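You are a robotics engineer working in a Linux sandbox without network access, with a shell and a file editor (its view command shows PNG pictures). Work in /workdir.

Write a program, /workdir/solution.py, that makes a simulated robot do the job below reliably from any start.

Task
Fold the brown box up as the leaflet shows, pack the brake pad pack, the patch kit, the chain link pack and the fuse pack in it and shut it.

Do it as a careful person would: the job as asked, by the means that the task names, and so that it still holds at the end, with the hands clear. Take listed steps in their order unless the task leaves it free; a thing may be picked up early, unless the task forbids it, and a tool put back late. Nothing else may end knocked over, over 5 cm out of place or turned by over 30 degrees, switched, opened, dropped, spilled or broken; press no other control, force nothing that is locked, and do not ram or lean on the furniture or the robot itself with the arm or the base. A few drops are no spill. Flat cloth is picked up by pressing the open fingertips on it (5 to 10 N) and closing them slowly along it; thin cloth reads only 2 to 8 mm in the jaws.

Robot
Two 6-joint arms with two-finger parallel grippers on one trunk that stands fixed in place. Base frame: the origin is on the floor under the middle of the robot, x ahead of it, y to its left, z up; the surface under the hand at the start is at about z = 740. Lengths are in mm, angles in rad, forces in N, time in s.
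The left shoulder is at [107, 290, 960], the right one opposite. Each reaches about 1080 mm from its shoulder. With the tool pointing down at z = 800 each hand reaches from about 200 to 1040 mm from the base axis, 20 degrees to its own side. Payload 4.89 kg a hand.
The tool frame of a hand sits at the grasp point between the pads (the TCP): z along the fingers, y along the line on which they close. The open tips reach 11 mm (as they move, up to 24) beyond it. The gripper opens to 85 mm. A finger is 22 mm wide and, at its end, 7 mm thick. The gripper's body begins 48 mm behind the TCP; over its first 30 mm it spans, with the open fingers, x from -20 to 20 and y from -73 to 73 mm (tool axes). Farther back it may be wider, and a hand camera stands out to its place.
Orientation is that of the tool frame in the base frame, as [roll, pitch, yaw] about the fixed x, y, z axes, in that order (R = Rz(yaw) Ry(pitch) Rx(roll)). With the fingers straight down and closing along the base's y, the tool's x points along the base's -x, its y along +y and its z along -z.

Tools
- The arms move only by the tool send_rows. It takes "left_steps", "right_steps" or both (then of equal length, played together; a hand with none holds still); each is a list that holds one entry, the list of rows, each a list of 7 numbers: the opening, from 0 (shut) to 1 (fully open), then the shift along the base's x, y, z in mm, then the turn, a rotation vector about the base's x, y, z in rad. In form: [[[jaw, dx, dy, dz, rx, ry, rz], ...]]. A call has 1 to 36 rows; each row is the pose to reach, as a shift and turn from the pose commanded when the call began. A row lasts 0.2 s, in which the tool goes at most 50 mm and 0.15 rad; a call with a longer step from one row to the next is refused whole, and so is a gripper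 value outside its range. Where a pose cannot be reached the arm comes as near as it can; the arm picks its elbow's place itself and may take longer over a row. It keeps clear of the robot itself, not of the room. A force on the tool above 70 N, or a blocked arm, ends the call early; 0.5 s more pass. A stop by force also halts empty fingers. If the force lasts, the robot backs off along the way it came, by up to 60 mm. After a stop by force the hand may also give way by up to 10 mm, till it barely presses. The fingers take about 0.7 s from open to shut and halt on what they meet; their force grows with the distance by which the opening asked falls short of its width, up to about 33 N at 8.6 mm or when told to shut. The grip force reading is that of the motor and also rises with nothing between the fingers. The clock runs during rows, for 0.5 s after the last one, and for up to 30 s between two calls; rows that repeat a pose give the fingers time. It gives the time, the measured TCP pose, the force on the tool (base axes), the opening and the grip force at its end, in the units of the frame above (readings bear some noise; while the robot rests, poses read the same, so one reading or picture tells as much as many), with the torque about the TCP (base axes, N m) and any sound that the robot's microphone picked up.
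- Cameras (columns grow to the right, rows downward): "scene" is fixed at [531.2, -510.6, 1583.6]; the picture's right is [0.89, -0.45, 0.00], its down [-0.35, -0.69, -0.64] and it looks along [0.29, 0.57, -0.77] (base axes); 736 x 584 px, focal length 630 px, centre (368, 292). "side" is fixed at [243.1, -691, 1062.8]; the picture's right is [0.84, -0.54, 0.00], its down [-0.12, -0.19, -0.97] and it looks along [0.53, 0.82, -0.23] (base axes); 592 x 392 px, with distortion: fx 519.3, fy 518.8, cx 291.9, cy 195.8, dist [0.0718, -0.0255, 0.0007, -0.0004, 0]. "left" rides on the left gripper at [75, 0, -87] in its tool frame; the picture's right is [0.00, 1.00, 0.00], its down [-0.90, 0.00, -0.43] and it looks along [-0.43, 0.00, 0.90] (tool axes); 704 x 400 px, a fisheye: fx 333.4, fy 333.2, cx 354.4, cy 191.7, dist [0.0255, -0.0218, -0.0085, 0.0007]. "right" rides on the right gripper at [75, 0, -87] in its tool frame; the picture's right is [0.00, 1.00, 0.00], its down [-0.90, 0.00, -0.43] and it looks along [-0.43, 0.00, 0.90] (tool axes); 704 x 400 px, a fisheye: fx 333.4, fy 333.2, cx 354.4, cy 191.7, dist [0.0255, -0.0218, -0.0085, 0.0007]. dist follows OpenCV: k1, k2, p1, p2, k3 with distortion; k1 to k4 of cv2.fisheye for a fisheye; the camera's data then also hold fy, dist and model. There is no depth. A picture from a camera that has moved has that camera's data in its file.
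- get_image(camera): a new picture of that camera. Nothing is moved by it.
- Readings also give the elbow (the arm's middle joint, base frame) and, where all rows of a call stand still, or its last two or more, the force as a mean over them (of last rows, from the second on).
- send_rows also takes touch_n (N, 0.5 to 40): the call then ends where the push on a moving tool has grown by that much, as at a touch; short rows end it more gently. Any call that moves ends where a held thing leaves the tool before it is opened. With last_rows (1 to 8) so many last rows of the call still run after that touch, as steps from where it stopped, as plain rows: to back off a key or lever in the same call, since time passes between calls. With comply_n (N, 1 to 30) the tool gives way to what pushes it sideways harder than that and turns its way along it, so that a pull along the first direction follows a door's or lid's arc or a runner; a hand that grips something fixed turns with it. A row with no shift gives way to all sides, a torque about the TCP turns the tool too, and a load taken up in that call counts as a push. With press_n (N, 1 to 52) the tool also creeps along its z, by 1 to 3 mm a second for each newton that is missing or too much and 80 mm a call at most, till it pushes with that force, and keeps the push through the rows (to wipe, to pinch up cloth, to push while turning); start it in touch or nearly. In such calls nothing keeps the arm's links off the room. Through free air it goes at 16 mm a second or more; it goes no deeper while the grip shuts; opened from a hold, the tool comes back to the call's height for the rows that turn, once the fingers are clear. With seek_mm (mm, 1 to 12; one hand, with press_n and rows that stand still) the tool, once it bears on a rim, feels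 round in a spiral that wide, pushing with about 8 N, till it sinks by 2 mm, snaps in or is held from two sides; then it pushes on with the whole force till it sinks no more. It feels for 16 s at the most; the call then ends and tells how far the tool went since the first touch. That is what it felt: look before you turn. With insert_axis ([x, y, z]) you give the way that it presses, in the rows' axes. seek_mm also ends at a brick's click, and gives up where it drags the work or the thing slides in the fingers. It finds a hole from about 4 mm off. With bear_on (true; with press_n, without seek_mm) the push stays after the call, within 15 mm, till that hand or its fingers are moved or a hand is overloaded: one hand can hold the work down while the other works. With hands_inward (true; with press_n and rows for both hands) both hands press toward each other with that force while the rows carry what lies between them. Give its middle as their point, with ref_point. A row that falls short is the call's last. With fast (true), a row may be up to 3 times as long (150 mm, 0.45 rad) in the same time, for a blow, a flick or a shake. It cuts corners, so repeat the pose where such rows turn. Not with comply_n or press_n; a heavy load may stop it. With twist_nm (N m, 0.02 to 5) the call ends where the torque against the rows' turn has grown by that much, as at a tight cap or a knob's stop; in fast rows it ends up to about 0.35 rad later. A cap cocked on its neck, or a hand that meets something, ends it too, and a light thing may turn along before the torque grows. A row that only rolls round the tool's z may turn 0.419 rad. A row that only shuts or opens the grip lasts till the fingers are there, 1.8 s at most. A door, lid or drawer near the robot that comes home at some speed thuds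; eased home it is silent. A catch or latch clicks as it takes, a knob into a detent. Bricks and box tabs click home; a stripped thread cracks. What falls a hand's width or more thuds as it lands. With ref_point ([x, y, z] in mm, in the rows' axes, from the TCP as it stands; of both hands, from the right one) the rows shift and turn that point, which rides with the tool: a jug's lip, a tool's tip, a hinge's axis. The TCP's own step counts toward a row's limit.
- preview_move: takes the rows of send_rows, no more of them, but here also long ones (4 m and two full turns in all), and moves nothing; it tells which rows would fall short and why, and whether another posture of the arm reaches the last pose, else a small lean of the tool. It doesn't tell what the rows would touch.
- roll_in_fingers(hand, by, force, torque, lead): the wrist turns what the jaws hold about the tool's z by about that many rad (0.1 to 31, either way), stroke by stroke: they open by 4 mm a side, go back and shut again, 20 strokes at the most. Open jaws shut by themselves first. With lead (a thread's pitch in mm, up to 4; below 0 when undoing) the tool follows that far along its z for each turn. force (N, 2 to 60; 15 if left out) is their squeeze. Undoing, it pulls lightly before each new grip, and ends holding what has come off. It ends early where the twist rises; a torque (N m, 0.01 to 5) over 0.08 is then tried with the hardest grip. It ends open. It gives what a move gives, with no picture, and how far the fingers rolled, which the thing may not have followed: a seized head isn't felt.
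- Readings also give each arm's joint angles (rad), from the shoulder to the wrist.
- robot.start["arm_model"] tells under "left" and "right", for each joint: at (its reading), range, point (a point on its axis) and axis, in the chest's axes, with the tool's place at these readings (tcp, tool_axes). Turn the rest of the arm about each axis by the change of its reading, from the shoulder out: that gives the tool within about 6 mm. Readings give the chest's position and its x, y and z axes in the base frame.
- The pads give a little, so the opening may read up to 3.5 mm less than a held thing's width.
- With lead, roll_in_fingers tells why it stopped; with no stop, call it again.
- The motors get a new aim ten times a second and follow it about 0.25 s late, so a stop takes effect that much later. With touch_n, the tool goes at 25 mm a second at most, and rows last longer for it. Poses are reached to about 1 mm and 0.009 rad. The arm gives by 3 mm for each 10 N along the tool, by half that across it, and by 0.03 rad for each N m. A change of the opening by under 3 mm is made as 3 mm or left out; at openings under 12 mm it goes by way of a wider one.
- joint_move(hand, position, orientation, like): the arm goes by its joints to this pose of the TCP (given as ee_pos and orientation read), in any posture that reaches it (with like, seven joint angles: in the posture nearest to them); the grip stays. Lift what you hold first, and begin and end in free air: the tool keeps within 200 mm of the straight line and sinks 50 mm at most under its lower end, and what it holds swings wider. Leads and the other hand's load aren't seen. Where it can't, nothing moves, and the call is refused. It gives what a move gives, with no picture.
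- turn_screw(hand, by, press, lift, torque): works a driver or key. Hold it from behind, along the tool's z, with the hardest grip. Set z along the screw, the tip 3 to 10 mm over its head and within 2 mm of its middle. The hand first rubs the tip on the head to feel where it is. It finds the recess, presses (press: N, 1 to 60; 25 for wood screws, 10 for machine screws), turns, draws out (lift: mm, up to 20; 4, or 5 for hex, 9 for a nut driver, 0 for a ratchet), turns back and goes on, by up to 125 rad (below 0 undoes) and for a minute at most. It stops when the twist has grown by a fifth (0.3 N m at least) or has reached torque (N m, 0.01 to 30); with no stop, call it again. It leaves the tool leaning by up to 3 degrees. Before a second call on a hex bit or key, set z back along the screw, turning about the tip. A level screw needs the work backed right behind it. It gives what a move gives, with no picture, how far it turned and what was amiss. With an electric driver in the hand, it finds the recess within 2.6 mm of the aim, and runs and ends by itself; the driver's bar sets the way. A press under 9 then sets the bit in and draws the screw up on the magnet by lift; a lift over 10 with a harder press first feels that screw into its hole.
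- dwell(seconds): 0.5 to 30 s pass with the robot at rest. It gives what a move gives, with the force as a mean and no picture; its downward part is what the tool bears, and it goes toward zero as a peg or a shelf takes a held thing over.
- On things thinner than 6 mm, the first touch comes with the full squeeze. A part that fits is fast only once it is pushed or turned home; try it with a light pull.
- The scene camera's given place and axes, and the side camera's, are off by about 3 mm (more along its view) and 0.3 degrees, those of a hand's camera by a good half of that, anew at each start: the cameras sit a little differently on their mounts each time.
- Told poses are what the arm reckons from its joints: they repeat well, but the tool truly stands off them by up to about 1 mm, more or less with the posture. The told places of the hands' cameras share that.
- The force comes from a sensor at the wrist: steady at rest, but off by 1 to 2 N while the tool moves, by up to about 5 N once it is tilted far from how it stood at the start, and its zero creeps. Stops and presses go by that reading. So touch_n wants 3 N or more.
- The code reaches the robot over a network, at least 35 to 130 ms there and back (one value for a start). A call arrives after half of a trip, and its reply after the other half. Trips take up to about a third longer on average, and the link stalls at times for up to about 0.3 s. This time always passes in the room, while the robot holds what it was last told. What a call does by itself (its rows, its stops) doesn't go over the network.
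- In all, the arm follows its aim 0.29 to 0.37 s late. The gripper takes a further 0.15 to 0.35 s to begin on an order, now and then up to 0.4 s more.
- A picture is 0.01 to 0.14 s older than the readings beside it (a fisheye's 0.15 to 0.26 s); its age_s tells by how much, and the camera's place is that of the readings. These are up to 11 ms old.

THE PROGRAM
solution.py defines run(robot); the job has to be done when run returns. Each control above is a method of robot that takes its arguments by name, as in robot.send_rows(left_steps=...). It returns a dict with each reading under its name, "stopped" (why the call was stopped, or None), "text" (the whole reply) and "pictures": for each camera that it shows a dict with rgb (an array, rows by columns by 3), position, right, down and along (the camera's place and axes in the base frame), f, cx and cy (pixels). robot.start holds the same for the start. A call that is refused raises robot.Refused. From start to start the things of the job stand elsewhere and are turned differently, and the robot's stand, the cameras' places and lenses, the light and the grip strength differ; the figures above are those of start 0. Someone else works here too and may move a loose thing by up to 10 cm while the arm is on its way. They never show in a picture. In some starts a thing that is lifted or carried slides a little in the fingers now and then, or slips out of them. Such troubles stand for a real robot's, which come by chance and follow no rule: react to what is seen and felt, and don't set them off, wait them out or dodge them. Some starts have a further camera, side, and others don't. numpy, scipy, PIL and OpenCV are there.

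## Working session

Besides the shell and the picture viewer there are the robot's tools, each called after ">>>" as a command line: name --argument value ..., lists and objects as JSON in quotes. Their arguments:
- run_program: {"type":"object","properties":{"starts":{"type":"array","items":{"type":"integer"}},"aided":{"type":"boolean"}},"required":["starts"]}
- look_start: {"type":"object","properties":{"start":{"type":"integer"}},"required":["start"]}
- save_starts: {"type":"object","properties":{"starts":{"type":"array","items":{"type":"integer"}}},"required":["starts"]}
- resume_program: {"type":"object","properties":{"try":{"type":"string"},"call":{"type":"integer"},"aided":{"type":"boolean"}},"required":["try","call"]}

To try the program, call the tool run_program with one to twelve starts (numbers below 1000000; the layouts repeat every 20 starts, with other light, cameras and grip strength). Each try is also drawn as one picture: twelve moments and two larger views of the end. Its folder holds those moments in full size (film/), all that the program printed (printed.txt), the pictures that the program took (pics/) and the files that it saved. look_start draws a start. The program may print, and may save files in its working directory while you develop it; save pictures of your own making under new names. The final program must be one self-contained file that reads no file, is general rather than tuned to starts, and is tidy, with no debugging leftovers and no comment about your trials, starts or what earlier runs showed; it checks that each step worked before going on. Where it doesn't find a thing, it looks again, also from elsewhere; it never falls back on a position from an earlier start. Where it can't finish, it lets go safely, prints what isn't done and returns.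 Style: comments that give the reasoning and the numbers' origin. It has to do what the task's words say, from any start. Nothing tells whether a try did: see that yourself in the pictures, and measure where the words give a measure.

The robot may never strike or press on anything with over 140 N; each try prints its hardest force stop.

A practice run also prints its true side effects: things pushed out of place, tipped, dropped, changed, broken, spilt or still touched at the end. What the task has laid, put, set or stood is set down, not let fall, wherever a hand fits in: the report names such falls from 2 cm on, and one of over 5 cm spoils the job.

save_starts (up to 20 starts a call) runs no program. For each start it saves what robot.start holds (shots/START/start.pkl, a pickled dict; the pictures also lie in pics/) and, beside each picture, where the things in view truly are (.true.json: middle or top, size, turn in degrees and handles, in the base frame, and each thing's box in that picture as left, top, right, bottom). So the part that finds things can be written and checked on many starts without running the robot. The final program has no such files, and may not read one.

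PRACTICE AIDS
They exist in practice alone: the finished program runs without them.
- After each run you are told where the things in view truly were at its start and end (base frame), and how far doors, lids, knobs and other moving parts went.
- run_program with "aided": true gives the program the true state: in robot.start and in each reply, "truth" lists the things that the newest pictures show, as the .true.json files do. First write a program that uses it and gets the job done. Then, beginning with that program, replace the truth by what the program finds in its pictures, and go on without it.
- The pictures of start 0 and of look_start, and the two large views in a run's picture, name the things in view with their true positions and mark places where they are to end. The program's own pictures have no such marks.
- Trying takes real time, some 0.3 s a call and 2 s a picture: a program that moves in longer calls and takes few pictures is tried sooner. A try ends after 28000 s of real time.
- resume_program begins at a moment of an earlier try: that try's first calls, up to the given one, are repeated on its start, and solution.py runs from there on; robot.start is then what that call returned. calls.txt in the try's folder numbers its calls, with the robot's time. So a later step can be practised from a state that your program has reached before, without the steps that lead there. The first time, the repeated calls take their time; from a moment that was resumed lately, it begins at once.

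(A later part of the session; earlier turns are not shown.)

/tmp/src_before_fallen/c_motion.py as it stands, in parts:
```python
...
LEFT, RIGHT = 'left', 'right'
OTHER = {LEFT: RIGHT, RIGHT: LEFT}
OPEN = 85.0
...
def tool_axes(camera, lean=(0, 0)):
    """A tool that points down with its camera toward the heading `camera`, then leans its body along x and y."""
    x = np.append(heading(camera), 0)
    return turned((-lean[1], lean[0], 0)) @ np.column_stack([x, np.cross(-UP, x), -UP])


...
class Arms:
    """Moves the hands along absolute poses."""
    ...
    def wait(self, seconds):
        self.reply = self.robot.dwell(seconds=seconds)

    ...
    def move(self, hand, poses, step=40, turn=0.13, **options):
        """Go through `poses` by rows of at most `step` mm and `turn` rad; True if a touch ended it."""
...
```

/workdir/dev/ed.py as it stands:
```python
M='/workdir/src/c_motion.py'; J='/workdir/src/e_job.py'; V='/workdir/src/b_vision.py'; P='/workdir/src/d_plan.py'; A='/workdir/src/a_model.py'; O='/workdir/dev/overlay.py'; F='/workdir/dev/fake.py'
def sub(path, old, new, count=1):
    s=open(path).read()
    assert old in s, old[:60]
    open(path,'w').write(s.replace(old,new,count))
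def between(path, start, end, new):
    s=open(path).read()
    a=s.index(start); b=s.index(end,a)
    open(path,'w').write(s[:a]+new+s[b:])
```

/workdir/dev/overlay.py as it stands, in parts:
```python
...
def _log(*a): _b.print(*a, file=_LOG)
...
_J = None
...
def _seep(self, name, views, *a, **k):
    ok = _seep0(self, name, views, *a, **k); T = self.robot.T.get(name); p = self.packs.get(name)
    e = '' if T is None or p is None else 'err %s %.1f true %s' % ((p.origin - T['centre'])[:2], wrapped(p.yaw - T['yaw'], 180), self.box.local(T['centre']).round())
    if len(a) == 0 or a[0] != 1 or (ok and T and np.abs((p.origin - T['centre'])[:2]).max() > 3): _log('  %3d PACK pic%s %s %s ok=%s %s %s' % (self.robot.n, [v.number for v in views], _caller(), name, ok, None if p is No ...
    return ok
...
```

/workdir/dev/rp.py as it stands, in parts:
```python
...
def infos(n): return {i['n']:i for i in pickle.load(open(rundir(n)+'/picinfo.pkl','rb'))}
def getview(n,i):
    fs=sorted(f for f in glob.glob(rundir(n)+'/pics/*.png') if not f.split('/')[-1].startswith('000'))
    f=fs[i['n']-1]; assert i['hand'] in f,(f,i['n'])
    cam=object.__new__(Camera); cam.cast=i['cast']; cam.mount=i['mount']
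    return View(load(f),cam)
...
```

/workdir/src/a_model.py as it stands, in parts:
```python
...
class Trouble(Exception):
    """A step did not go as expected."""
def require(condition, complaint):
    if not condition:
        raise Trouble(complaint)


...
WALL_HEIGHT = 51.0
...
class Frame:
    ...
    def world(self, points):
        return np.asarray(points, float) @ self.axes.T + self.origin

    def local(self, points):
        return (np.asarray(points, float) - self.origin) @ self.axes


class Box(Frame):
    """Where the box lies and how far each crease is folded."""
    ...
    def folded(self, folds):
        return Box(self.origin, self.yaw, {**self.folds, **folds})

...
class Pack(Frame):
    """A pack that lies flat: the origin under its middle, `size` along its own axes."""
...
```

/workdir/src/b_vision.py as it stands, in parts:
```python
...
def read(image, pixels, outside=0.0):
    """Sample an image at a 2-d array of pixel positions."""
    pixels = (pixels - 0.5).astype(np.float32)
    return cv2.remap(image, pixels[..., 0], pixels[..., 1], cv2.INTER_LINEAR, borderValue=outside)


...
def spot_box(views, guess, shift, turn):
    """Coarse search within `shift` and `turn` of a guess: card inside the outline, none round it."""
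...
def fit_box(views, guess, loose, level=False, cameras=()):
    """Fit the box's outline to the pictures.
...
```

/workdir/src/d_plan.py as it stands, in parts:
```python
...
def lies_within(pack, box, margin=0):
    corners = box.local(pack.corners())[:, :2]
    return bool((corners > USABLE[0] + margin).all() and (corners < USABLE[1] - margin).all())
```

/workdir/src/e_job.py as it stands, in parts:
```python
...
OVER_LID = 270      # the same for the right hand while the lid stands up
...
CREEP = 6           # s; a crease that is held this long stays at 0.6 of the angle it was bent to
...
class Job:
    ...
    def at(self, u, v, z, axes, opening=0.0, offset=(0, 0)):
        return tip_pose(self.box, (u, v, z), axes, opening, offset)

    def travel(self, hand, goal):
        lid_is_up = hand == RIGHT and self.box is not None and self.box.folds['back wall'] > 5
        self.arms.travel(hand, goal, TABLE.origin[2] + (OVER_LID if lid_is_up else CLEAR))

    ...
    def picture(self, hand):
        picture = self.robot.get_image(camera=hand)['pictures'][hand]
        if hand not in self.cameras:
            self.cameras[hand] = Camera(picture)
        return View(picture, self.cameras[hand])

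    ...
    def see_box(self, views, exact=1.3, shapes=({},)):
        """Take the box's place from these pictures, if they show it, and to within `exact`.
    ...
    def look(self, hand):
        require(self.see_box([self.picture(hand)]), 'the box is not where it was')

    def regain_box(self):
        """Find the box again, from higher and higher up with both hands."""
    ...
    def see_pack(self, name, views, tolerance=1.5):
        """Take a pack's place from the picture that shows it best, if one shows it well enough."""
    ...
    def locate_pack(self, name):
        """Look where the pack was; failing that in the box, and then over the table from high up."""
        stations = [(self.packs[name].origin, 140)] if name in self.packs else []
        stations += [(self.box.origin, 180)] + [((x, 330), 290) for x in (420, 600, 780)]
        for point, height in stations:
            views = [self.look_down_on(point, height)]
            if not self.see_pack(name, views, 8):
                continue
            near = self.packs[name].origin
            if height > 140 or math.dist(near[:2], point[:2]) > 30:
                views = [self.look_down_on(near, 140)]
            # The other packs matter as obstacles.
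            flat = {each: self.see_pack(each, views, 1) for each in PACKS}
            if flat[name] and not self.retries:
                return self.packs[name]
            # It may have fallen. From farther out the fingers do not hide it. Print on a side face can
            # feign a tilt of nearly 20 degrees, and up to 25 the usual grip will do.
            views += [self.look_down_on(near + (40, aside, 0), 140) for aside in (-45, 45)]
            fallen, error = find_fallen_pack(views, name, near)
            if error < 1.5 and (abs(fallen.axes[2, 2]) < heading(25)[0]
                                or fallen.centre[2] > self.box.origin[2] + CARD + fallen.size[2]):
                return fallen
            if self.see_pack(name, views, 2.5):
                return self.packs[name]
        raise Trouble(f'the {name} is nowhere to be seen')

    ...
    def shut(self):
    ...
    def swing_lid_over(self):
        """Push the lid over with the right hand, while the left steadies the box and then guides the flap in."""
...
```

```bash
cd /workdir && ./lg 37 | grep -v -E "look_down_on|let_go|regain_box:[0-9]+ tip"
```

```text
#### 037_start30
== pack the patch kit (call 248, t 686)
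 250 PACK pic[1] locate_pack:1212 patch kit ok=True [72 36 21] err [2 -0.4] 0.5 true [44 431 10]
 254 FALLEN pic[1, 2, 3] patch kit e0.38 at [45.5 431.2 11.9] up [0 -3 10] err [1.6 -0.2 1.7] true tilt 0 0.8s
 254 PACK pic[1, 2, 3] locate_pack:1228 patch kit ok=True [72 36 21] err [0.5 0.1] 0.0 true [44 431 10]
 255 698.0 l pick:1244 tip[43.8 432.3 65.1] F[-0 1 0] w84.9 
 256 PACK pic[4] pick:1246 patch kit ok=True [72 36 21] err [0.9 0.7] 0.2 true [44 431 10]
 257 699.8 l pick:1254 tip[44.9 432 66.3] F[0 0 -1] w48.1 
 258 701.3 l grasp:1234 tip[44.8 432 66.3] F[0 0 -1] w48.1 
 259 704.5 l grasp:1235 tip[45.6 432 9.2] F[0 1 0] w48.1 
 260 706.8 l grasp:1237 tip[45.5 432.1 7.6] F[0 0 0] w36.1 
 261 709.8 l carry:1287 tip[0.6 164.7 69.9] F[0 1 -1] w36.1 
 262 713.0 l put:1299 tip[0.7 164.6 17.6] F[0 0 0] w36.1 TOUCH
 263 715.1 l put:1303 tip[0.2 165 18.2] F[0 0 -0] w40.7 
 264 716.5 l put:1305 tip[-0.4 165.2 110.4] F[-0 0 -1] w40.7 
 266 PACK pic[5] locate_pack:1212 patch kit ok=True [72 36 21] err [1.4 0.1] 0.3 true [0 165 10]
 270 FALLEN pic[5, 6, 7] patch kit e0.40 at [1.4 165 10.1] up [-0 -2 10] err [1.3 -0.1 -0.1] true tilt 0 0.8s
 270 PACK pic[5, 6, 7] locate_pack:1228 patch kit ok=True [72 36 21] err [-0 -0.3] -0.0 true [0 165 10]
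 271 729.9 l pick:1244 tip[-0.3 164.9 64.8] F[0 1 0] w85.1 
 272 PACK pic[8] pick:1246 patch kit ok=True [72 36 21] err [0.4 0.2] -0.1 true [0 165 10]
 273 731.6 l pick:1254 tip[0.9 164.7 66.5] F[-0 0 -1] w48.3 
 274 733.2 l grasp:1234 tip[0.9 164.7 66.4] F[-0 0 -1] w48.3 
 275 736.3 l grasp:1235 tip[0.8 165.1 8.9] F[0 1 0] w48.3 
 276 738.7 l grasp:1237 tip[0.8 165.1 7.3] F[0 1 1] w36.1 
 277 740.6 l _put:1632 tip[9.9 107.6 70.5] F[0 1 0] w36.1 
 278 743.4 l _put:1633 tip[9.9 107.6 82.5] F[0 1 0] w84.9 
 279 744.6 l _put:1633 tip[10 107.9 129.7] F[0 1 -1] w84.9 
 280 747.5 l _put:1633 tip[10.1 107.8 116.9] F[0 1 -1] w0.0 
DROPPED patch kit [10.4 113.5 35.2] -93.0 54
PRINT pack the patch kit: the patch kit is not in the fingers
 287 SEE pic[10, 11] regain_box:909 ok=True n549 sh0.91 sp0.38 err [0.5 0.2 -0.2] 0.2 7.4s shape 42 1
 289 PACK pic[12] locate_pack:1212 patch kit ok=True [72 36 21] err [11.9 -9.6] 14.4 true [10 113 35]
 295 FALLEN pic[13, 14, 15] patch kit e1.81 at [10.4 112.7 34.9] up [-8 0 6] err [0.8 -0 -0.3] true tilt 54 1.0s
 295 PACK pic[13, 14, 15] locate_pack:1228 patch kit ok=False [72 36 21] err [11.9 -9.6] 14.4 true [10 113 35]
 297 PACK pic[16] locate_pack:1212 patch kit ok=True [72 36 21] err [23 28.6] -4.8 true [10 113 35]
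 303 FALLEN pic[17, 18, 19] patch kit e0.72 at [10.5 112.6 35.4] up [-8 0 -6] err [0.8 -0.2 0.3] true tilt 54 0.8s
 304 785.9 l pick_fallen:1264 tip[10.4 112.5 82.8] F[0 0 -0] w47.1 
 305 787.4 l grasp:1234 tip[10.4 112.5 82.8] F[0 0 0] w47.1 
 306 790.6 l grasp:1235 tip[10.6 112.6 25.4] F[0 0 0] w47.1 
 307 793.0 l grasp:1237 tip[10.6 112.6 24] F[0 0 0] w36.1 
 308 794.3 l pick_fallen:1270 tip[10.4 112.5 129.7] F[-0 0 -1] w36.1 
 309 796.7 l carry:1287 tip[-0.3 164.9 75.8] F[0 0 -1] w36.1 
 310 800.3 l put:1299 tip[0.5 165.1 11.8] F[0 0 0] w36.1 TOUCH
 311 802.3 l put:1303 tip[0.4 164.7 12.3] F[0 0 -1] w40.7 
 312 803.6 l put:1305 tip[-0.1 164.9 109.3] F[-0 0 -2] w40.7 
 314 PACK pic[20] locate_pack:1212 patch kit ok=True [72 36 21] err [1.7 0.1] -0.4 true [0 155 10]
 318 FALLEN pic[20, 21, 22] patch kit e0.45 at [2.5 155.4 9.6] up [-0 -3 10] err [2 -0 -0.6] true tilt 0 0.9s
 318 PACK pic[20, 21, 22] locate_pack:1228 patch kit ok=True [72 36 21] err [0.6 -0.3] -0.4 true [0 155 10]
 319 817.3 l pick:1244 tip[0.4 154.9 65] F[0 0 0] w85.1 
 320 PACK pic[23] pick:1246 patch kit ok=True [72 36 21] err [0.6 -0.3] -0.6 true [0 155 10]
 321 819.1 l pick:1254 tip[1.2 155 66.6] F[0 0 -0] w48.3 
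 322 820.6 l grasp:1234 tip[1.2 155 66.6] F[0 0 -0] w48.3 
 323 823.8 l grasp:1235 tip[1.3 154.9 8.4] F[0 0 -0] w48.3 
 324 826.3 l grasp:1237 tip[1.2 154.8 6.8] F[0 1 0] w36.1 
 325 828.5 l _put:1632 tip[20.4 55.1 70.3] F[0 1 0] w36.1 
 326 831.3 l _put:1633 tip[20.5 55.2 82.2] F[0 0 0] w85.1 
 327 832.4 l _put:1633 tip[20.1 55.3 129.8] F[-0 0 -1] w85.1 
 328 835.4 l _put:1633 tip[20.2 55.3 117] F[0 0 -1] w0.0 
DROPPED patch kit [20.8 48.2 36.2] -93.0 44
PRINT pack the patch kit: the patch kit is not in the fingers
 335 SEE pic[25, 26] regain_box:909 ok=True n549 sh0.93 sp0.31 err [0.4 0.2 -0.2] 0.1 7.4s 
 337 PACK pic[27] locate_pack:1212 patch kit ok=True [72 36 21] err [16.3 -22.9] -5.5 true [21 48 36]
 343 FALLEN pic[28, 29, 30] patch kit e0.72 at [21.1 48.6 34.8] up [7 1 -7] err [0.3 0.4 -1.4] true tilt 44 1.3s
 344 864.8 l pick_fallen:1264 tip[20.8 48.8 80.6] F[0 1 0] w48.8 
 345 866.4 l grasp:1234 tip[20.8 48.9 80.8] F[-0 0 0] w48.8 
 346 869.5 l grasp:1235 tip[21 48.8 24.4] F[0 1 0] w48.8 
 347 872.0 l grasp:1237 tip[20.9 48.8 22.7] F[0 0 1] w36.3 
 348 873.3 l pick_fallen:1270 tip[21 48.6 129.5] F[-0 0 -1] w36.3 
 349 875.8 l carry:1287 tip[0 165.6 71] F[-1 1 1] w36.1 
 350 879.5 l put:1299 tip[0.4 165 6.3] F[-1 1 2] w36.1 TOUCH
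 351 881.4 l put:1303 tip[0.4 165.3 6.8] F[-1 1 1] w40.7 
 352 882.9 l put:1305 tip[-0.3 164.7 109.8] F[-1 1 -0] w40.7 
 354 PACK pic[31] locate_pack:1212 patch kit ok=True [72 36 21] err [1.9 0.1] 0.3 true [0 173 10]
 358 FALLEN pic[31, 32, 33] patch kit e0.44 at [2.1 173.4 10.3] up [-0 -2 10] err [1.7 -0 0.1] true tilt 0 1.0s
 358 PACK pic[31, 32, 33] locate_pack:1228 patch kit ok=True [72 36 21] err [0.2 -0.1] -0.3 true [0 173 10]
 359 896.5 l pick:1244 tip[0.2 173.4 65] F[-1 0 0] w85.1 
 360 PACK pic[34] pick:1246 patch kit ok=True [72 36 21] err [0.7 0.5] 0.2 true [0 173 10]
 361 898.3 l pick:1254 tip[0.6 173.3 66.4] F[0 1 -1] w48.1 
 362 899.9 l grasp:1234 tip[0.6 173.3 66.4] F[-0 0 -1] w48.1 
 363 903.0 l grasp:1235 tip[1.8 173.5 8.3] F[-0 0 0] w48.1 
 364 905.4 l grasp:1237 tip[1.8 173.5 6.7] F[-0 1 0] w36.1 
 365 909.6 l _put:1632 tip[-19.8 -8.3 49.8] F[-0 0 -0] w36.1 
 366 912.4 l _put:1633 tip[-19.7 -8.2 61.7] F[-0 1 -0] w84.9 
 367 913.5 l _put:1633 tip[-20 -7.9 129.8] F[-0 0 -1] w84.9 
 368 916.3 l _put:1633 tip[-20.1 -7.9 117.1] F[-0 0 -1] w0.0 
DROPPED patch kit [-20.3 9.1 21.2] -3.0 90
PRINT pack the patch kit: the patch kit is not in the fingers
 375 SEE pic[36, 37] regain_box:909 ok=True n576 sh0.95 sp0.32 err [0.6 0.5 -0.2] 0.1 7.0s 
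 377 PACK pic[38] locate_pack:1212 patch kit ok=True [72 36 21] err [3.9 -17] -20.5 true [-20 9 21]
 383 FALLEN pic[39, 40, 41] patch kit e1.19 at [-20.6 8.6 24.7] up [-0 10 0] err [-0.1 -0.2 3.5] true tilt 90 0.9s
 384 943.5 l pick_fallen:1264 tip[-20.2 8.2 64] F[0 0 0] w81.2 
 385 945.0 l grasp:1234 tip[-20.2 8.2 64] F[0 0 0] w81.2 
 386 947.8 l grasp:1235 tip[-20.8 8.6 15.7] F[0 0 0] w81.2 
 387 950.3 l grasp:1237 tip[-20.8 8.5 12.7] F[-0 0 0] w72.0 
 388 951.6 l pick_fallen:1270 tip[-20.6 8.5 129.2] F[-0 0 -1] w72.0 
 389 954.0 l carry:1287 tip[-0.2 165 74.5] F[-1 1 0] w72.0 
 390 957.5 l put:1299 tip[0.4 165.2 14.4] F[-0 1 2] w72.0 TOUCH
 391 959.6 l put:1303 tip[0.4 166.1 15.7] F[-1 1 0] w76.8 
 392 961.0 l put:1305 tip[-0.5 166.1 109.9] F[-0 1 0] w76.8 
 394 PACK pic[42] locate_pack:1212 patch kit ok=True [72 36 21] err [0 0.5] 0.1 true [1 187 10]
 398 FALLEN pic[42, 43, 44] patch kit e0.32 at [-0.3 187.1 13.2] up [0 1 -10] err [-0.8 0.1 3] true tilt 180 1.0s
 398 PACK pic[42, 43, 44] locate_pack:1228 patch kit ok=True [72 36 21] err [-0.3 0.4] 0.1 true [1 187 10]
 399 972.6 l pick:1244 tip[0.2 187.4 65] F[-0 0 0] w84.9 
 400 PACK pic[45] pick:1246 patch kit ok=True [72 36 21] err [0 0.4] -0.2 true [1 187 10]
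 401 974.4 l pick:1254 tip[-0.3 187.2 66.9] F[-0 0 -1] w48.1 
 402 976.0 l grasp:1234 tip[-0.3 187.2 66.9] F[-0 0 -1] w48.1 
 403 979.2 l grasp:1235 tip[0.5 187.4 8.5] F[-0 -0 0] w48.1 
 404 981.5 l grasp:1237 tip[0.5 187.5 6.7] F[-0 -0 0] w36.1 
 405 983.9 l carry:1287 tip[38.3 37.3 72.9] F[0 1 -0] w36.1 
 406 SEE pic[46] put:1294 ok=True n66 sh0.93 sp1.62 err [-0.6 -0.9 -0.2] 0.2 0.1s 
 407 985.7 l carry:1287 tip[38.1 37.5 73] F[-0 0 -0] w36.1 
 408 989.3 l put:1299 tip[37.7 36.7 9.6] F[0 0 1] w36.1 TOUCH
 409 991.4 l put:1303 tip[37.7 36.8 10.2] F[0 0 0] w40.7 
 410 992.8 l put:1305 tip[37.6 36.7 109.8] F[-0 -0 -1] w40.7 
 412 PACK pic[47] locate_pack:1212 patch kit ok=True [72 36 21] err [0.8 -0.2] 0.3 true [37 37 13]
 416 FALLEN pic[47, 48, 49] patch kit e0.58 at [37.2 36.1 15.9] up [0 1 -10] err [-0 -0.6 2.8] true tilt 180 0.8s
 416 PACK pic[47, 48, 49] locate_pack:1228 patch kit ok=True [72 36 21] err [0.8 -0.2] 0.3 true [37 37 13]
 done: Sn=90 Enf=90 Enb=90 Efb=90 WT=93 IW=86 BW=39 FL=51 Wn=91 Sf=90 FW=89 Wf=93 Eff=90
stopped for dev
END t 999 calls 416 cpu 37
```

```bash
cd /workdir && PYTHONPATH=dev python3 - <<'E'
from ed import *
sub(J,"self.see_pack(each, views, 1) for each","self.see_pack(each, views) for each")
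sub(J,"if error < 1.5 and (abs(fallen","if error < 2.5 and (abs(fallen")
E
sed -i 's/if len(a) == 0 or a\[0\] != 1 or/if "dictcomp" not in "".join(f.name for f in _tb.extract_stack()) and "flat = " not in (_tb.extract_stack()[-2].line or "") or/' dev/overlay.py; ./lg 34_30 | awk '$1>=335 && $1<=356' | cut -c1-170;  ./mk --resume 34_30 "shut"
```

```text
 335 838.4 l pick:1171 tip[201.4 239.1 36] F[0 0 0] w52.4 
 336 840.5 l pick:1172 tip[201.6 240 9.5] F[-0 0 0] w52.4 
 337 842.8 l pick:1173 tip[201.7 240 7.2] F[-0 0 0] w40.0 
 338 846.2 l put:1193 tip[37.8 -30.2 73.3] F[0 1 -0] w40.0 
 339 SEE pic[65] put:1196 ok=True n76 sh0.84 sp1.26 err [-0.3 -0.9 -0.2] 0.0 0.1s 
 340 848.0 l put:1200 tip[38.5 -30.1 73.2] F[0 0 -1] w40.0 
 341 851.7 l put:1202 tip[38 -30 10.1] F[0 0 1] w40.0 TOUCH
 342 853.9 l put:1205 tip[38 -29.9 10.9] F[0 0 0] w44.9 
 343 855.3 l put:1206 tip[37 -29.9 109.6] F[-0 0 -0] w44.9 
 344 856.9 l look_down_on:1132 tip[39 -29.9 140.7] F[0 0 -1] w84.9 
 345 PACK pic[66] locate_pack:1141 fuse pack ok=True [56 40 19] err [0.2 0.5] 0.6 true [39 -31 12]
 345 PACK pic[66] locate_pack:1146 patch kit ok=True [72 21 36] err [0.7 -0] -0.1 true [39 37 21]
 345 PACK pic[66] locate_pack:1146 fuse pack ok=True [56 40 19] err [0.2 0.5] 0.6 true [39 -31 12]
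 346 860.7 l go_home:757 tip[-40.7 189.8 169.2] F[0 -0 -0] w84.9 
 347 SEE pic[67] swing_lid_over:1236 ok=True n108 sh0.85 sp0.79 err [-0.3 -0.6 -0.2] -0.2 0.1s 
 348 862.5 r go_home:757 tip[-40 -290.3 269.6] F[1 0 0] w85.1 
 349 866.6 l land:889 tip[0.1 76.9 73.8] F[-1 1 2] w0.0 
 350 868.3 l land:890 tip[0.2 77 60] F[-1 2 3] w0.0 TOUCH
 351 870.2 l pin:904 tip[0.2 77.1 59.7] F[-4 0 16] w0.0 
 352 874.2 r swing_lid_over:1250 tip[-0.8 -354.3 72.2] F[4 -2 1] w85.1 
 354 884.3 r swing_lid_over:1251 tip[0.8 -52.8 63.8] F[2 -1 0] w85.1 IW=88 BW=40 LID=46 WT=91 FL=62 BOX 502 271 y-4.7 t0
 355 885.4 l swing_lid_over:1261 tip[-0.1 77.3 54.7] F[-1 2 0] w0.0 
 356 887.2 l swing_lid_over:1263 tip[0.3 122.6 72.1] F[-1 1 0] w0.0 
resume try 034_start30 call 345 shut the lid
```

>>> resume_program --try "034_start30" --call 345 --aided true

```text
start 30: the program ran to its end; ended at 877 s after 11 calls; force stops 0; side effects: spare patches was dropped, not set down; patch kit was let fall 11 cm into its place; picture: runs/038_start30/film.png
truly, at the start (base frame, mm): brown box middle [509.0, 112.0, 741.0], turned 173.0 degrees; brake pad pack middle [646.0, 541.0, 750.0], turned 66.0 degrees; brown box inside top [508.0, 110.0, 743.0], turned 173.0 degrees; patch kit middle [546.0, 561.0, 750.0], turned -87.0 degrees; chain link pack middle [536.0, 370.0, 749.0], turned -28.0 degrees; fuse pack middle [710.0, 368.0, 749.0], turned -66.0 degrees; brown box back wall middle [495.0, 1.0, 741.0], turned to -0.0 degrees (shut 90.0, open 0.0); brown box right back ear middle [375.0, 16.0, 741.0], turned to 0.0 degrees (shut 90.0, open 0.0); brown box right side middle [388.0, 126.0, 741.0], turned to 0.0 degrees (shut 90.0, open 0.0); brown box left back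 ear middle [616.0, -13.0, 741.0], turned to 0.0 degrees (shut 90.0, open 0.0); brown box left side middle [629.0, 97.0, 741.0], turned to 0.0 degrees (shut 90.0, open 0.0); brown box lid middle [483.0, -104.0, 741.0], turned to 0.0 degrees (shut 90.0, open 0.0); brown box front wall middle [522.0, 222.0, 741.0], turned to -0.0 degrees (shut 90.0, open 0.0); brown box right lid wing middle [372.0, -94.0, 741.0], turned to 0.0 degrees (shut 90.0, open 0.0); brown box right front ear middle [402.0, 237.0, 741.0], turned to -0.0 degrees (shut 90.0, open 0.0); brown box inner wall middle [528.0, 277.0, 741.0], turned to -0.0 degrees (shut 90.0, open 0.0)
truly, at the end (base frame, mm): brown box middle [538.0, 48.0, 741.0], turned -157.0 degrees; brake pad pack middle [506.0, 2.0, 753.0], turned -159.0 degrees; brown box inside top [539.0, 47.0, 743.0], turned -157.0 degrees; patch kit middle [554.0, 81.0, 753.0], turned 51.0 degrees; chain link pack middle [537.0, 354.0, 749.0], turned -28.0 degrees; fuse pack middle [710.0, 368.0, 749.0], turned -66.0 degrees; brown box wall top middle [505.0, 125.0, 791.0], turned to 87.3 degrees (shut 90.0, open 0.0); brown box front wall middle [504.0, 128.0, 766.0], turned to 89.4 degrees (shut 90.0, open 0.0); brown box inner wall middle [507.0, 122.0, 767.0], turned to 91.8 degrees (shut 90.0, open 0.0); brown box right lid wing middle [529.0, -162.0, 829.0], turned to 90.9 degrees (shut 90.0, open 0.0); brown box right back ear middle [508.0, -56.0, 766.0], turned to 89.3 degrees (shut 90.0, open 0.0); brown box lid flap middle [645.0, -199.0, 874.0], turned to 51.2 degrees (shut 90.0, open 0.0); brown box right side middle [450.0, 10.0, 766.0], turned to 89.9 degrees (shut 90.0, open 0.0); brown box lid middle [616.0, -133.0, 811.0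], turned to -2.1 degrees (shut 90.0, open 0.0); brown box left side middle [627.0, 87.0, 766.0], turned to 89.9 degrees (shut 90.0, open 0.0); brown box back wall middle [581.0, -50.0, 755.0], turned to 33.6 degrees (shut 90.0, open 0.0)
truly, parts that move: brown box back wall turns from 90 (shut) to 0 (open) degrees: -0 at the start, -0 to 39.1 on the way, 33.6 at the end; brown box right back ear turns from 90 (shut) to 0 (open) degrees: 0 at the start, 0 to 90 on the way, 89.3 at the end; brown box right side turns from 90 (shut) to 0 (open) degrees: 0 at the start, 0 to 89.9 on the way, 89.9 at the end; brown box left back ear turns from 90 (shut) to 0 (open) degrees: 0 at the start, 0 to 90 on the way, 89.6 at the end; brown box left side turns from 90 (shut) to 0 (open) degrees: 0 at the start, 0 to 89.9 on the way, 89.9 at the end; brown box lid turns from 90 (shut) to 0 (open) degrees: 0 at the start, -2.1 to 0 on the way, -2.1 at the end; brown box front wall turns from 90 (shut) to 0 (open) degrees: -0 at the start, -0 to 89.5 on the way, 89.4 at the end; brown box right lid wing turns from 90 (shut) to 0 (open) degrees: 0 at the start, 0 to 91.4 on the way, 90.9 at the end
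shut the lid: the left hand fell short
The box is folded, packed and shut.
```

```bash
cd /workdir && ./lg 38 | grep -v -E "look_down_on|let_go|regain_box:[0-9]+ tip"
```

```text
#### 038_start30
== shut the lid (call 345, t 856)
 346 859.1 l go_home:822 tip[33.3 332.7 175.1] F[0 -0 -0] w84.9 Sf=90 Enf=90 Enb=89 Efb=90 FW=89 WT=87 IW=87 LID=-2 FL=51 Wn=91 Sn=90 BW=34 Wf=92 Eff=90 BOX 538 48 y23.5 t0
PRINT shut the lid: the left hand fell short
 352 SEE pic[1, 2] regain_box:909 ok=True n452 sh0.88 sp0.33 err [0.9 -0.7 -0.2] -0.1 7.2s shape 27 1
 353 874.7 l go_home:822 tip[-20.6 189.9 169.7] F[0 1 0] w84.9 
 354 SEE pic[3] is_folded:943 ok=False n42 sh0.33 sp3.73 err [-1.4 9.8 -0.2] -0.6 0.1s 
 355 876.8 l go_home:822 tip[30.5 240.1 170.6] F[0 -0 -0] w84.9 
 356 SEE pic[4] is_folded:943 ok=True n84 sh0.58 sp1.09 err [1 -0.7 -0.2] -0.4 0.1s 
 356 FOLD lid True ['pic3 0 m-0.12', 'pic4 97 m0.06'] true -2.1
 done: Sf=90 Enf=90 Enb=89 Efb=90 FW=89 WT=87 IW=92 LID=-2 FL=51 Wn=91 Sn=90 BW=34 Wf=92 Eff=90
PRINT The box is folded, packed and shut.
END t 877 calls 356 cpu 8
```

```bash
cd /workdir && PYTHONPATH=dev python3 - <<'E'
from ed import *
between(J,"    def see_box(self","    def look(self",'''    def see_box(self, views, exact=1.3, shapes=({},)):
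        """Take the box's place from these pictures, if they show it, and to within `exact`.

        shapes: guesses for the folds that are not known; these folds are taken from the pictures too.
        """
        last = self.box
        guesses = [last.folded(shapes[0])] + [spot_box(views, last.folded(shape), 160, 45) for shape in shapes]
        fit = max((fit_box(views, guess, {name: 4 for name, angle in guess.folds.items() if angle})
                   for guess in guesses), key=lambda fit: fit.matched)
        if fit.share < 0.4 or fit.spread > 5:
            return False
        # A view of only a part of the outline is less exact than what is known, unless the box has moved.
        if fit.spread < exact or math.dist(fit.box.origin, last.origin) > 3 * fit.spread + 2:
            self.box = Box(fit.box.origin, fit.box.yaw, last.folds)
            for name, pack in self.packs.items():
                if lies_within(pack, last, -10):    # it has gone along with the box
                    self.packs[name] = Pack(self.box.world(last.local(pack.origin)),
                                            pack.yaw + self.box.yaw - last.yaw, pack.size)
        self.box = self.box.folded({name: fit.box.folds[name] for name in shapes[0]})
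        return True

''')
between(J,"    def regain_box(self","    def see_pack(self",'''    def regain_box(self):
        """Find the box, and how its lid stands, from higher and higher up with both hands."""
        shapes = [{}]
        if self.box.folds['back wall']:     # once it is up, the lid may have come to rest anywhere
            shapes = [{'back wall': wall, 'lid': lid} for wall in range(88, 0, -15) for lid in range(92, 0, -15)]
        for height in (OVER_LID, OVER_LID + 100):
            for hand, v in ((RIGHT, -250), (LEFT, 150)):
                self.travel(hand, self.at(-40, v, height, tool_axes(180), OPEN))
            if self.see_box([self.picture(hand) for hand in OTHER], shapes=shapes):
                return
        raise Trouble('the box is nowhere to be seen')

''')
between(J,"    def shut(self):","    def swing_lid_over",'''    def shut(self):
        if self.lid_gap() > 15:
            self.swing_lid_over()
        else:   # the flap is in, but not all the way
            self.travel(RIGHT, self.at(0, 30, 100, tool_axes(270)))
            self.arms.move(RIGHT, [self.at(0, 30, WALL_HEIGHT, tool_axes(270))], step=3, touch_n=15)
            self.arms.wait(CREEP)
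        self.regain_box()
        require(self.lid_gap() < 3, f'the lid stands open by {self.lid_gap():.0f} degrees')

    def lid_gap(self):
        return 180 - self.box.folds['back wall'] - self.box.folds['lid']

''')
E
cat > dev/x_botch.py <<'E'

# dev only: the first time the left hand does not guide the flap
_mv1 = Arms.move
_bad = [1]
def _mv2(self, hand, poses, *a, **k):
    if _bad and hand == LEFT and 'swing_lid_over' in [f.name for f in _tb.extract_stack()] and _J.pinned is None and len(poses) == 1 and abs(_J.box.local(poses[0].position)[1] - 90) < 12 and k.get('step') == 5:
        _bad.pop(); _log('BOTCH'); return
    return _mv1(self, hand, poses, *a, **k)
Arms.move = _mv2
E
./mk --resume 34_32 "shut" --extra dev/x_botch.py
```

```text
resume try 034_start32 call 311 shut the lid
```

>>> resume_program --try "034_start32" --call 311 --aided true

```text
start 32: the program ran to its end; ended at 996 s after 91 calls; force stops 0; side effects: none; picture: runs/039_start32/film.png
truly, at the start (base frame, mm): brown box middle [724.0, 109.0, 741.0], turned 168.0 degrees; brake pad pack middle [497.0, 430.0, 750.0], turned -164.0 degrees; brown box inside top [724.0, 107.0, 743.0], turned 168.0 degrees; patch kit middle [646.0, 383.0, 750.0], turned 173.0 degrees; chain link pack middle [633.0, 472.0, 749.0], turned 7.0 degrees; fuse pack middle [862.0, 346.0, 749.0], turned 166.0 degrees; brown box right back ear middle [582.0, 26.0, 741.0], turned to 0.0 degrees (shut 90.0, open 0.0); brown box right lid wing middle [569.0, -83.0, 741.0], turned to 0.0 degrees (shut 90.0, open 0.0); brown box right side middle [606.0, 134.0, 741.0], turned to 0.0 degrees (shut 90.0, open 0.0); brown box back wall middle [700.0, 0.0, 741.0], turned to -0.0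 degrees (shut 90.0, open 0.0); brown box lid middle [678.0, -104.0, 741.0], turned to 0.0 degrees (shut 90.0, open 0.0); brown box right front ear middle [629.0, 244.0, 741.0], turned to -0.0 degrees (shut 90.0, open 0.0); brown box lid flap middle [657.0, -203.0, 741.0], turned to 0.0 degrees (shut 90.0, open 0.0); brown box left back ear middle [819.0, -25.0, 741.0], turned to 0.0 degrees (shut 90.0, open 0.0); brown box left lid wing middle [786.0, -130.0, 741.0], turned to 0.0 degrees (shut 90.0, open 0.0); brown box front wall middle [747.0, 217.0, 741.0], turned to -0.0 degrees (shut 90.0, open 0.0)
truly, at the end (base frame, mm): brown box middle [619.0, 241.0, 741.0], turned -176.0 degrees; brake pad pack middle [584.0, 203.0, 753.0], turned -176.0 degrees; brown box inside top [619.0, 239.0, 743.0], turned -176.0 degrees; patch kit middle [655.0, 280.0, 753.0], turned -177.0 degrees; chain link pack middle [578.0, 274.0, 752.0], turned 1.0 degrees; fuse pack middle [657.0, 213.0, 752.0], turned -174.0 degrees; brown box wall top middle [613.0, 324.0, 791.0], turned to 89.5 degrees (shut 90.0, open 0.0); brown box front wall middle [613.0, 327.0, 766.0], turned to 89.4 degrees (shut 90.0, open 0.0); brown box inner wall middle [614.0, 320.0, 766.0], turned to 89.7 degrees (shut 90.0, open 0.0); brown box right front ear middle [546.0, 319.0, 766.0], turned to 89.6 degrees (shut 90.0, open 0.0); brown box left front ear middle [681.0, 328.0, 766.0], turned to 89.6 degrees (shut 90.0, open 0.0); brown box lid flap middle [622.0, 187.0, 944.0], turned to 54.8 degrees (shut 90.0, open 0.0); brown box right side middle [522.0, 234.0, 766.0], turned to 89.2 degrees (shut 90.0, open 0.0); brown box left side middle [716.0, 247.0, 766.0], turned to 89.2 degrees (shut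 90.0, open 0.0); brown box lid middle [625.0, 146.0, 859.0], turned to 52.9 degrees (shut 90.0, open 0.0); brown box right lid wing middle [532.0, 159.0, 857.0], turned to 90.2 degrees (shut 90.0, open 0.0)
truly, parts that move: brown box right back ear turns from 90 (shut) to 0 (open) degrees: 0 at the start, -42.3 to 152.1 on the way, 88.1 at the end; brown box right lid wing turns from 90 (shut) to 0 (open) degrees: 0 at the start, 0 to 156.3 on the way, 90.2 at the end; brown box right side turns from 90 (shut) to 0 (open) degrees: 0 at the start, 0 to 150.2 on the way, 89.2 at the end; brown box back wall turns from 90 (shut) to 0 (open) degrees: -0 at the start, -1.5 to 90.5 on the way, 52.7 at the end; brown box lid turns from 90 (shut) to 0 (open) degrees: 0 at the start, -0.4 to 86.3 on the way, 52.9 at the end; brown box right front ear turns from 90 (shut) to 0 (open) degrees: -0 at the start, -42.4 to 154.2 on the way, 89.6 at the end; brown box lid flap turns from 90 (shut) to 0 (open) degrees: 0 at the start, 0 to 106.6 on the way, 54.8 at the end; brown box left back ear turns from 90 (shut) to 0 (open) degrees: 0 at the start, -38.9 to 153.9 on the way, 90.7 at the end
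shut the lid: the lid stands open by 76 degrees
shut the lid: the lid stands open by 73 degrees
shut the lid: the left hand was stopped: stopped in row 16 (left hand): the arm was blocked; the commanded pose is now the measured one
shut the lid: the box is not where it was
shut the lid: the left hand was stopped: stopped in row 16 (left hand): the arm was blocked; the commanded pose is now the measured one
shut the lid: the left hand was stopped: stopped in row 16 (left hand): the arm was blocked; the commanded pose is now the measured one
Not done: shut the lid
```

```bash
cd /workdir && ./lg 39 | grep -v -E "look_down_on|let_go"
```

```text
#### 039_start32
== shut the lid (call 311, t 774)
 312 776.4 l _mv2:1632 tip[-40.5 190.2 169.8] F[-0 -0 1] w84.7 Sf=89 Eff=90 Enb=90 Efb=91 FW=89 WT=90 IW=89 BW=39 FL=52 Wf=92 Sn=89 Enf=90 Wn=92 BOX 625 134 y2.8 t0
 313 SEE pic[1] swing_lid_over:1345 ok=True n115 sh0.91 sp1.01 err [-0.5 -0.4 -0.5] 0.1 0.2s 
 314 778.1 r _mv2:1632 tip[-39.5 -289.9 269.9] F[0 0 -0] w85.3 
 315 782.2 l _mv2:1632 tip[0.5 76.1 73.7] F[-0 2 1] w0.0 
 316 783.7 l _mv2:1632 tip[0.9 77.4 60.4] F[0 1 1] w0.0 TOUCH
 317 785.6 l _mv2:1632 tip[0.8 77.6 59.9] F[-4 1 21] w0.0 
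 318 789.7 r _mv2:1632 tip[-0.5 -341.4 66.5] F[-0 1 -0] w29.9 
 319 797.2 r _mv2:1632 tip[0.1 -214.1 87.8] F[-0 -0 -0] w84.7 BW=52
 320 802.7 r _mv2:1632 tip[0.3 -52.5 63.6] F[-1 -1 1] w85.3 BW=90 LID=65
 321 803.7 l _mv2:1632 tip[-0.3 77.5 67] F[-0 2 -0] w0.0 
 322 805.4 l _mv2:1632 tip[0.1 122.6 72.8] F[-0 2 1] w0.0 FL=51
 323 806.5 r _mv2:1632 tip[0.7 -50.7 58] F[-1 1 2] w85.3 LID=69
 324 808.4 l _mv2:1632 tip[0.3 131.1 56.4] F[-0 1 1] w0.0 
BOTCH
 325 810.4 r _mv2:1632 tip[0.2 -50.2 40.6] F[-0 1 1] w85.3 LID=82
 326 812.9 l _mv2:1632 tip[-0.3 130.2 98.3] F[-0 1 0] w0.0 
 327 814.4 r _mv2:1632 tip[0.7 -49.5 34.3] F[-2 -0 9] w85.3 FL=36 LID=86
 328 820.9 wait FL[-0 1 0] FR[-2 -0 8] 
 329 824.4 r _mv2:1632 tip[0.6 -87.6 119.9] F[-0 1 -1] w84.7 Efb=88 BW=65 FL=48 LID=58
 330 827.2 r _mv2:1632 tip[-39.4 -249.7 269.7] F[-0 1 -1] w84.7 LID=52 BOX 626 135 y3.0 t0
 331 831.1 l _mv2:1632 tip[-40.2 149.3 270.5] F[-0 0 1] w85.3 
 333 SEE pic[2, 3] regain_box:910 ok=True n350 sh0.94 sp0.34 err [-0.3 -0.2 -0.5] 0.1 7.1s shape 51 54
PRINT shut the lid: the lid stands open by 76 degrees
 334 839.3 l _mv2:1632 tip[-40.5 148 290.1] F[-0 1 1] w85.3 BW=52
 335 840.2 r _mv2:1632 tip[-41 -250.8 288.9] F[-0 0 -1] w84.7 
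 336 841.6 r _mv2:1632 tip[-40.2 -250.1 270.2] F[-0 -0 -0] w84.7 
 337 843.1 l _mv2:1632 tip[-40 150.6 270.1] F[-0 1 1] w85.3 
 339 SEE pic[4, 5] regain_box:910 ok=True n342 sh0.94 sp0.34 err [-0.4 -0.2 -0.5] 0.2 6.9s shape 51 54
 340 852.0 l _mv2:1632 tip[-39.5 189.8 170.2] F[-0 1 1] w85.3 
 341 SEE pic[6] swing_lid_over:1345 ok=True n41 sh0.79 sp1.05 err [-0.1 -0 -0.5] 0.6 0.1s 
 342 853.9 r _mv2:1632 tip[-39.3 -289.9 269.9] F[-0 0 -1] w84.7 
 343 858.0 l _mv2:1632 tip[-0.2 77 73.6] F[-0 2 1] w0.0 
 344 859.5 l _mv2:1632 tip[-0 77.3 60.6] F[0 2 2] w0.0 TOUCH
 345 861.4 l _mv2:1632 tip[0.1 77.4 60.1] F[-3 3 18] w0.0 
 346 865.5 r _mv2:1632 tip[-0.6 -340.9 66] F[-0 1 -0] w30.3 
 347 873.0 r _mv2:1632 tip[0.5 -215 88.6] F[-0 1 -1] w85.3 
 348 879.1 r _mv2:1632 tip[1 -52.2 63.6] F[-0 -0 1] w85.3 Enb=93 Efb=93 BW=65 LID=59 BOX 621 206 y3.9 t0
 349 880.2 l _mv2:1632 tip[-0.1 76.7 52.8] F[0 2 0] w0.0 
 350 882.1 l _mv2:1632 tip[-0.5 122.7 72.2] F[0 2 1] w0.0 
 351 883.1 r _mv2:1632 tip[0.8 -51.9 61.4] F[0 -2 5] w85.7 
 352 885.0 l _mv2:1632 tip[0.1 131.5 55.8] F[-0 1 1] w0.0 
 353 887.7 l _mv2:1632 tip[0 83.6 56.3] F[-0 2 2] w0.0 Enb=88 Efb=91 BW=46 Wf=91 LID=56 BOX 619 237 y3.8 t0
 354 889.7 r _mv2:1632 tip[0.4 -51 41.6] F[-0 -0 1] w85.3 BW=50 LID=54 Wn=90 BOX 619 240 y3.9 t0
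 355 892.4 l _mv2:1632 tip[-0.1 130.1 98.5] F[-0 1 0] w0.0 FL=55
 356 893.9 r _mv2:1632 tip[0.7 -51.1 30.7] F[-0 0 0] w85.3 BW=53
 357 900.4 wait FL[-1 1 0] FR[-0 0 0] 
 358 903.9 r _mv2:1632 tip[1 -88.2 120.3] F[-0 1 -1] w85.3 
 359 906.8 r _mv2:1632 tip[-39.6 -250.6 270] F[-0 0 -0] w85.3 
 360 910.9 l _mv2:1632 tip[-40.3 149.4 270.3] F[-0 1 1] w85.3 
 362 SEE pic[7, 8] regain_box:910 ok=True n420 sh0.94 sp0.45 err [-1 -4.4 -0.5] -0.0 6.8s shape 55 52
PRINT shut the lid: the lid stands open by 73 degrees
 363 918.7 l _mv2:1632 tip[-39.3 48.1 290.6] F[-0 1 1] w85.3 
 364 919.5 r _mv2:1632 tip[-41.7 -352.1 289.6] F[-0 0 -1] w85.3 
 365 921.4 r _mv2:1632 tip[-39.9 -249.5 270.4] F[-0 0 -0] w85.3 
 366 923.3 l _mv2:1632 tip[-39.7 149.7 269.3] F[-1 0 1] w85.3 
 368 SEE pic[9, 10] regain_box:910 ok=True n273 sh0.71 sp0.44 err [0.4 -16.1 -0.5] -0.1 6.7s shape 68 41
 369 932.0 l _mv2:1632 tip[-39.9 189.9 170.1] F[-0 0 1] w85.3 
 370 SEE pic[11] swing_lid_over:1345 ok=True n36 sh0.61 sp0.97 err [-0.7 -0.2 -0.5] 0.3 0.1s 
 371 933.7 r _mv2:1632 tip[-40.3 -289.3 270.1] F[-0 0 -1] w85.3 
 372 937.3 l _mv2:1632 tip[-2.3 84.7 115.3] F[0 2 1] w0.0 STOP stopped in row 16 (left hand): the arm was blocked; the commanded pose is now the measured one
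PRINT shut the lid: the left hand was stopped: stopped in row 16 (left hand): the arm was blocked; the commanded pose is now the measured one
 373 938.3 l _mv2:1632 tip[-2.7 84.6 134.6] F[-0 2 1] w0.0 
 374 939.1 r _mv2:1632 tip[-40.5 -289.8 290.4] F[-0 0 -1] w85.3 
 375 940.8 r _mv2:1632 tip[-40.4 -249.6 269.6] F[-1 -0 -0] w85.3 
 376 944.7 l _mv2:1632 tip[-39.7 149.9 270.6] F[-0 1 1] w85.3 
 378 SEE pic[12, 13] regain_box:910 ok=True n280 sh0.68 sp0.40 err [0.2 -16.3 -0.5] -0.2 6.7s shape 69 40
 379 953.4 l _mv2:1632 tip[-40.5 189.8 169.7] F[-0 1 1] w85.3 
 380 SEE pic[14] swing_lid_over:1345 ok=False n24 sh0.28 sp33.31 err [0.1 -30.3 -0.5] 0.9 0.1s 
PRINT shut the lid: the box is not where it was
 381 954.5 l _mv2:1632 tip[-40.3 189.9 189.7] F[-0 0 1] w85.3 
 382 955.4 r _mv2:1632 tip[-39.9 -233.8 289.1] F[-0 0 -1] w85.3 
 383 956.8 r _mv2:1632 tip[-39.7 -250.1 270.6] F[-0 0 -1] w85.3 
 384 958.7 l _mv2:1632 tip[-39.9 150.3 270.1] F[-1 1 1] w85.3 
 386 SEE pic[15, 16] regain_box:910 ok=True n316 sh0.76 sp0.37 err [-0.3 -14.7 -0.5] -0.2 6.7s shape 66 42
 387 967.6 l _mv2:1632 tip[-39.8 189.7 169.9] F[-1 0 1] w85.3 
 388 SEE pic[17] swing_lid_over:1345 ok=True n37 sh0.69 sp1.11 err [-0.6 -0.4 -0.5] 0.3 0.1s 
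 389 969.3 r _mv2:1632 tip[-40.3 -290 269.8] F[-0 1 -0] w85.3 
 390 973.0 l _mv2:1632 tip[-2.1 84.4 113.8] F[-0 2 1] w0.0 STOP stopped in row 16 (left hand): the arm was blocked; the commanded pose is now the measured one
PRINT shut the lid: the left hand was stopped: stopped in row 16 (left hand): the arm was blocked; the commanded pose is now the measured one
 391 973.8 l _mv2:1632 tip[-2.3 84.2 134.2] F[0 2 1] w0.0 
 392 974.7 r _mv2:1632 tip[-40.5 -290.1 290] F[-0 0 -1] w85.3 
 393 976.4 r _mv2:1632 tip[-40.3 -250.1 269.9] F[-0 0 -0] w85.3 
 394 980.2 l _mv2:1632 tip[-39.8 149.9 270.2] F[0 0 1] w85.3 
 396 SEE pic[18, 19] regain_box:910 ok=True n284 sh0.60 sp0.40 err [0.3 -16.3 -0.5] -0.1 6.7s shape 69 40
 397 989.0 l _mv2:1632 tip[-40.2 190 169.7] F[-0 1 1] w85.3 
 398 SEE pic[20] swing_lid_over:1345 ok=True n72 sh0.82 sp0.89 err [-0.6 -0.3 -0.5] 0.1 0.1s 
 399 990.6 r _mv2:1632 tip[-40 -289.9 270.3] F[-0 0 -1] w85.3 
 400 994.3 l _mv2:1632 tip[-1.8 84 113.4] F[0 2 2] w0.0 STOP stopped in row 16 (left hand): the arm was blocked; the commanded pose is now the measured one
PRINT shut the lid: the left hand was stopped: stopped in row 16 (left hand): the arm was blocked; the commanded pose is now the measured one
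PRINT Not done: shut the lid
 401 995.1 l _mv2:1632 tip[-2.5 84.3 134.1] F[-0 2 1] w0.0 
 402 996.0 r _mv2:1632 tip[-40.3 -290.1 290.6] F[-0 0 -1] w85.3 
END t 996 calls 402 cpu 50
```

```bash
cd /workdir && python3 - <<'E'
import re
s=open('dev/rp.py').read()
s=s.replace("    f=fs[i['n']-1]; assert","    if len(fs)>len(infos(n)): fs=fs[len(fs)-len(infos(n)):]\n    f=fs[i['n']-1]; assert")
open('dev/rp.py','w').write(s)
E
./mk final; python3 dev/rp.py 39 draw 2 1 4 5 12 13
```

```text
(no output)
```

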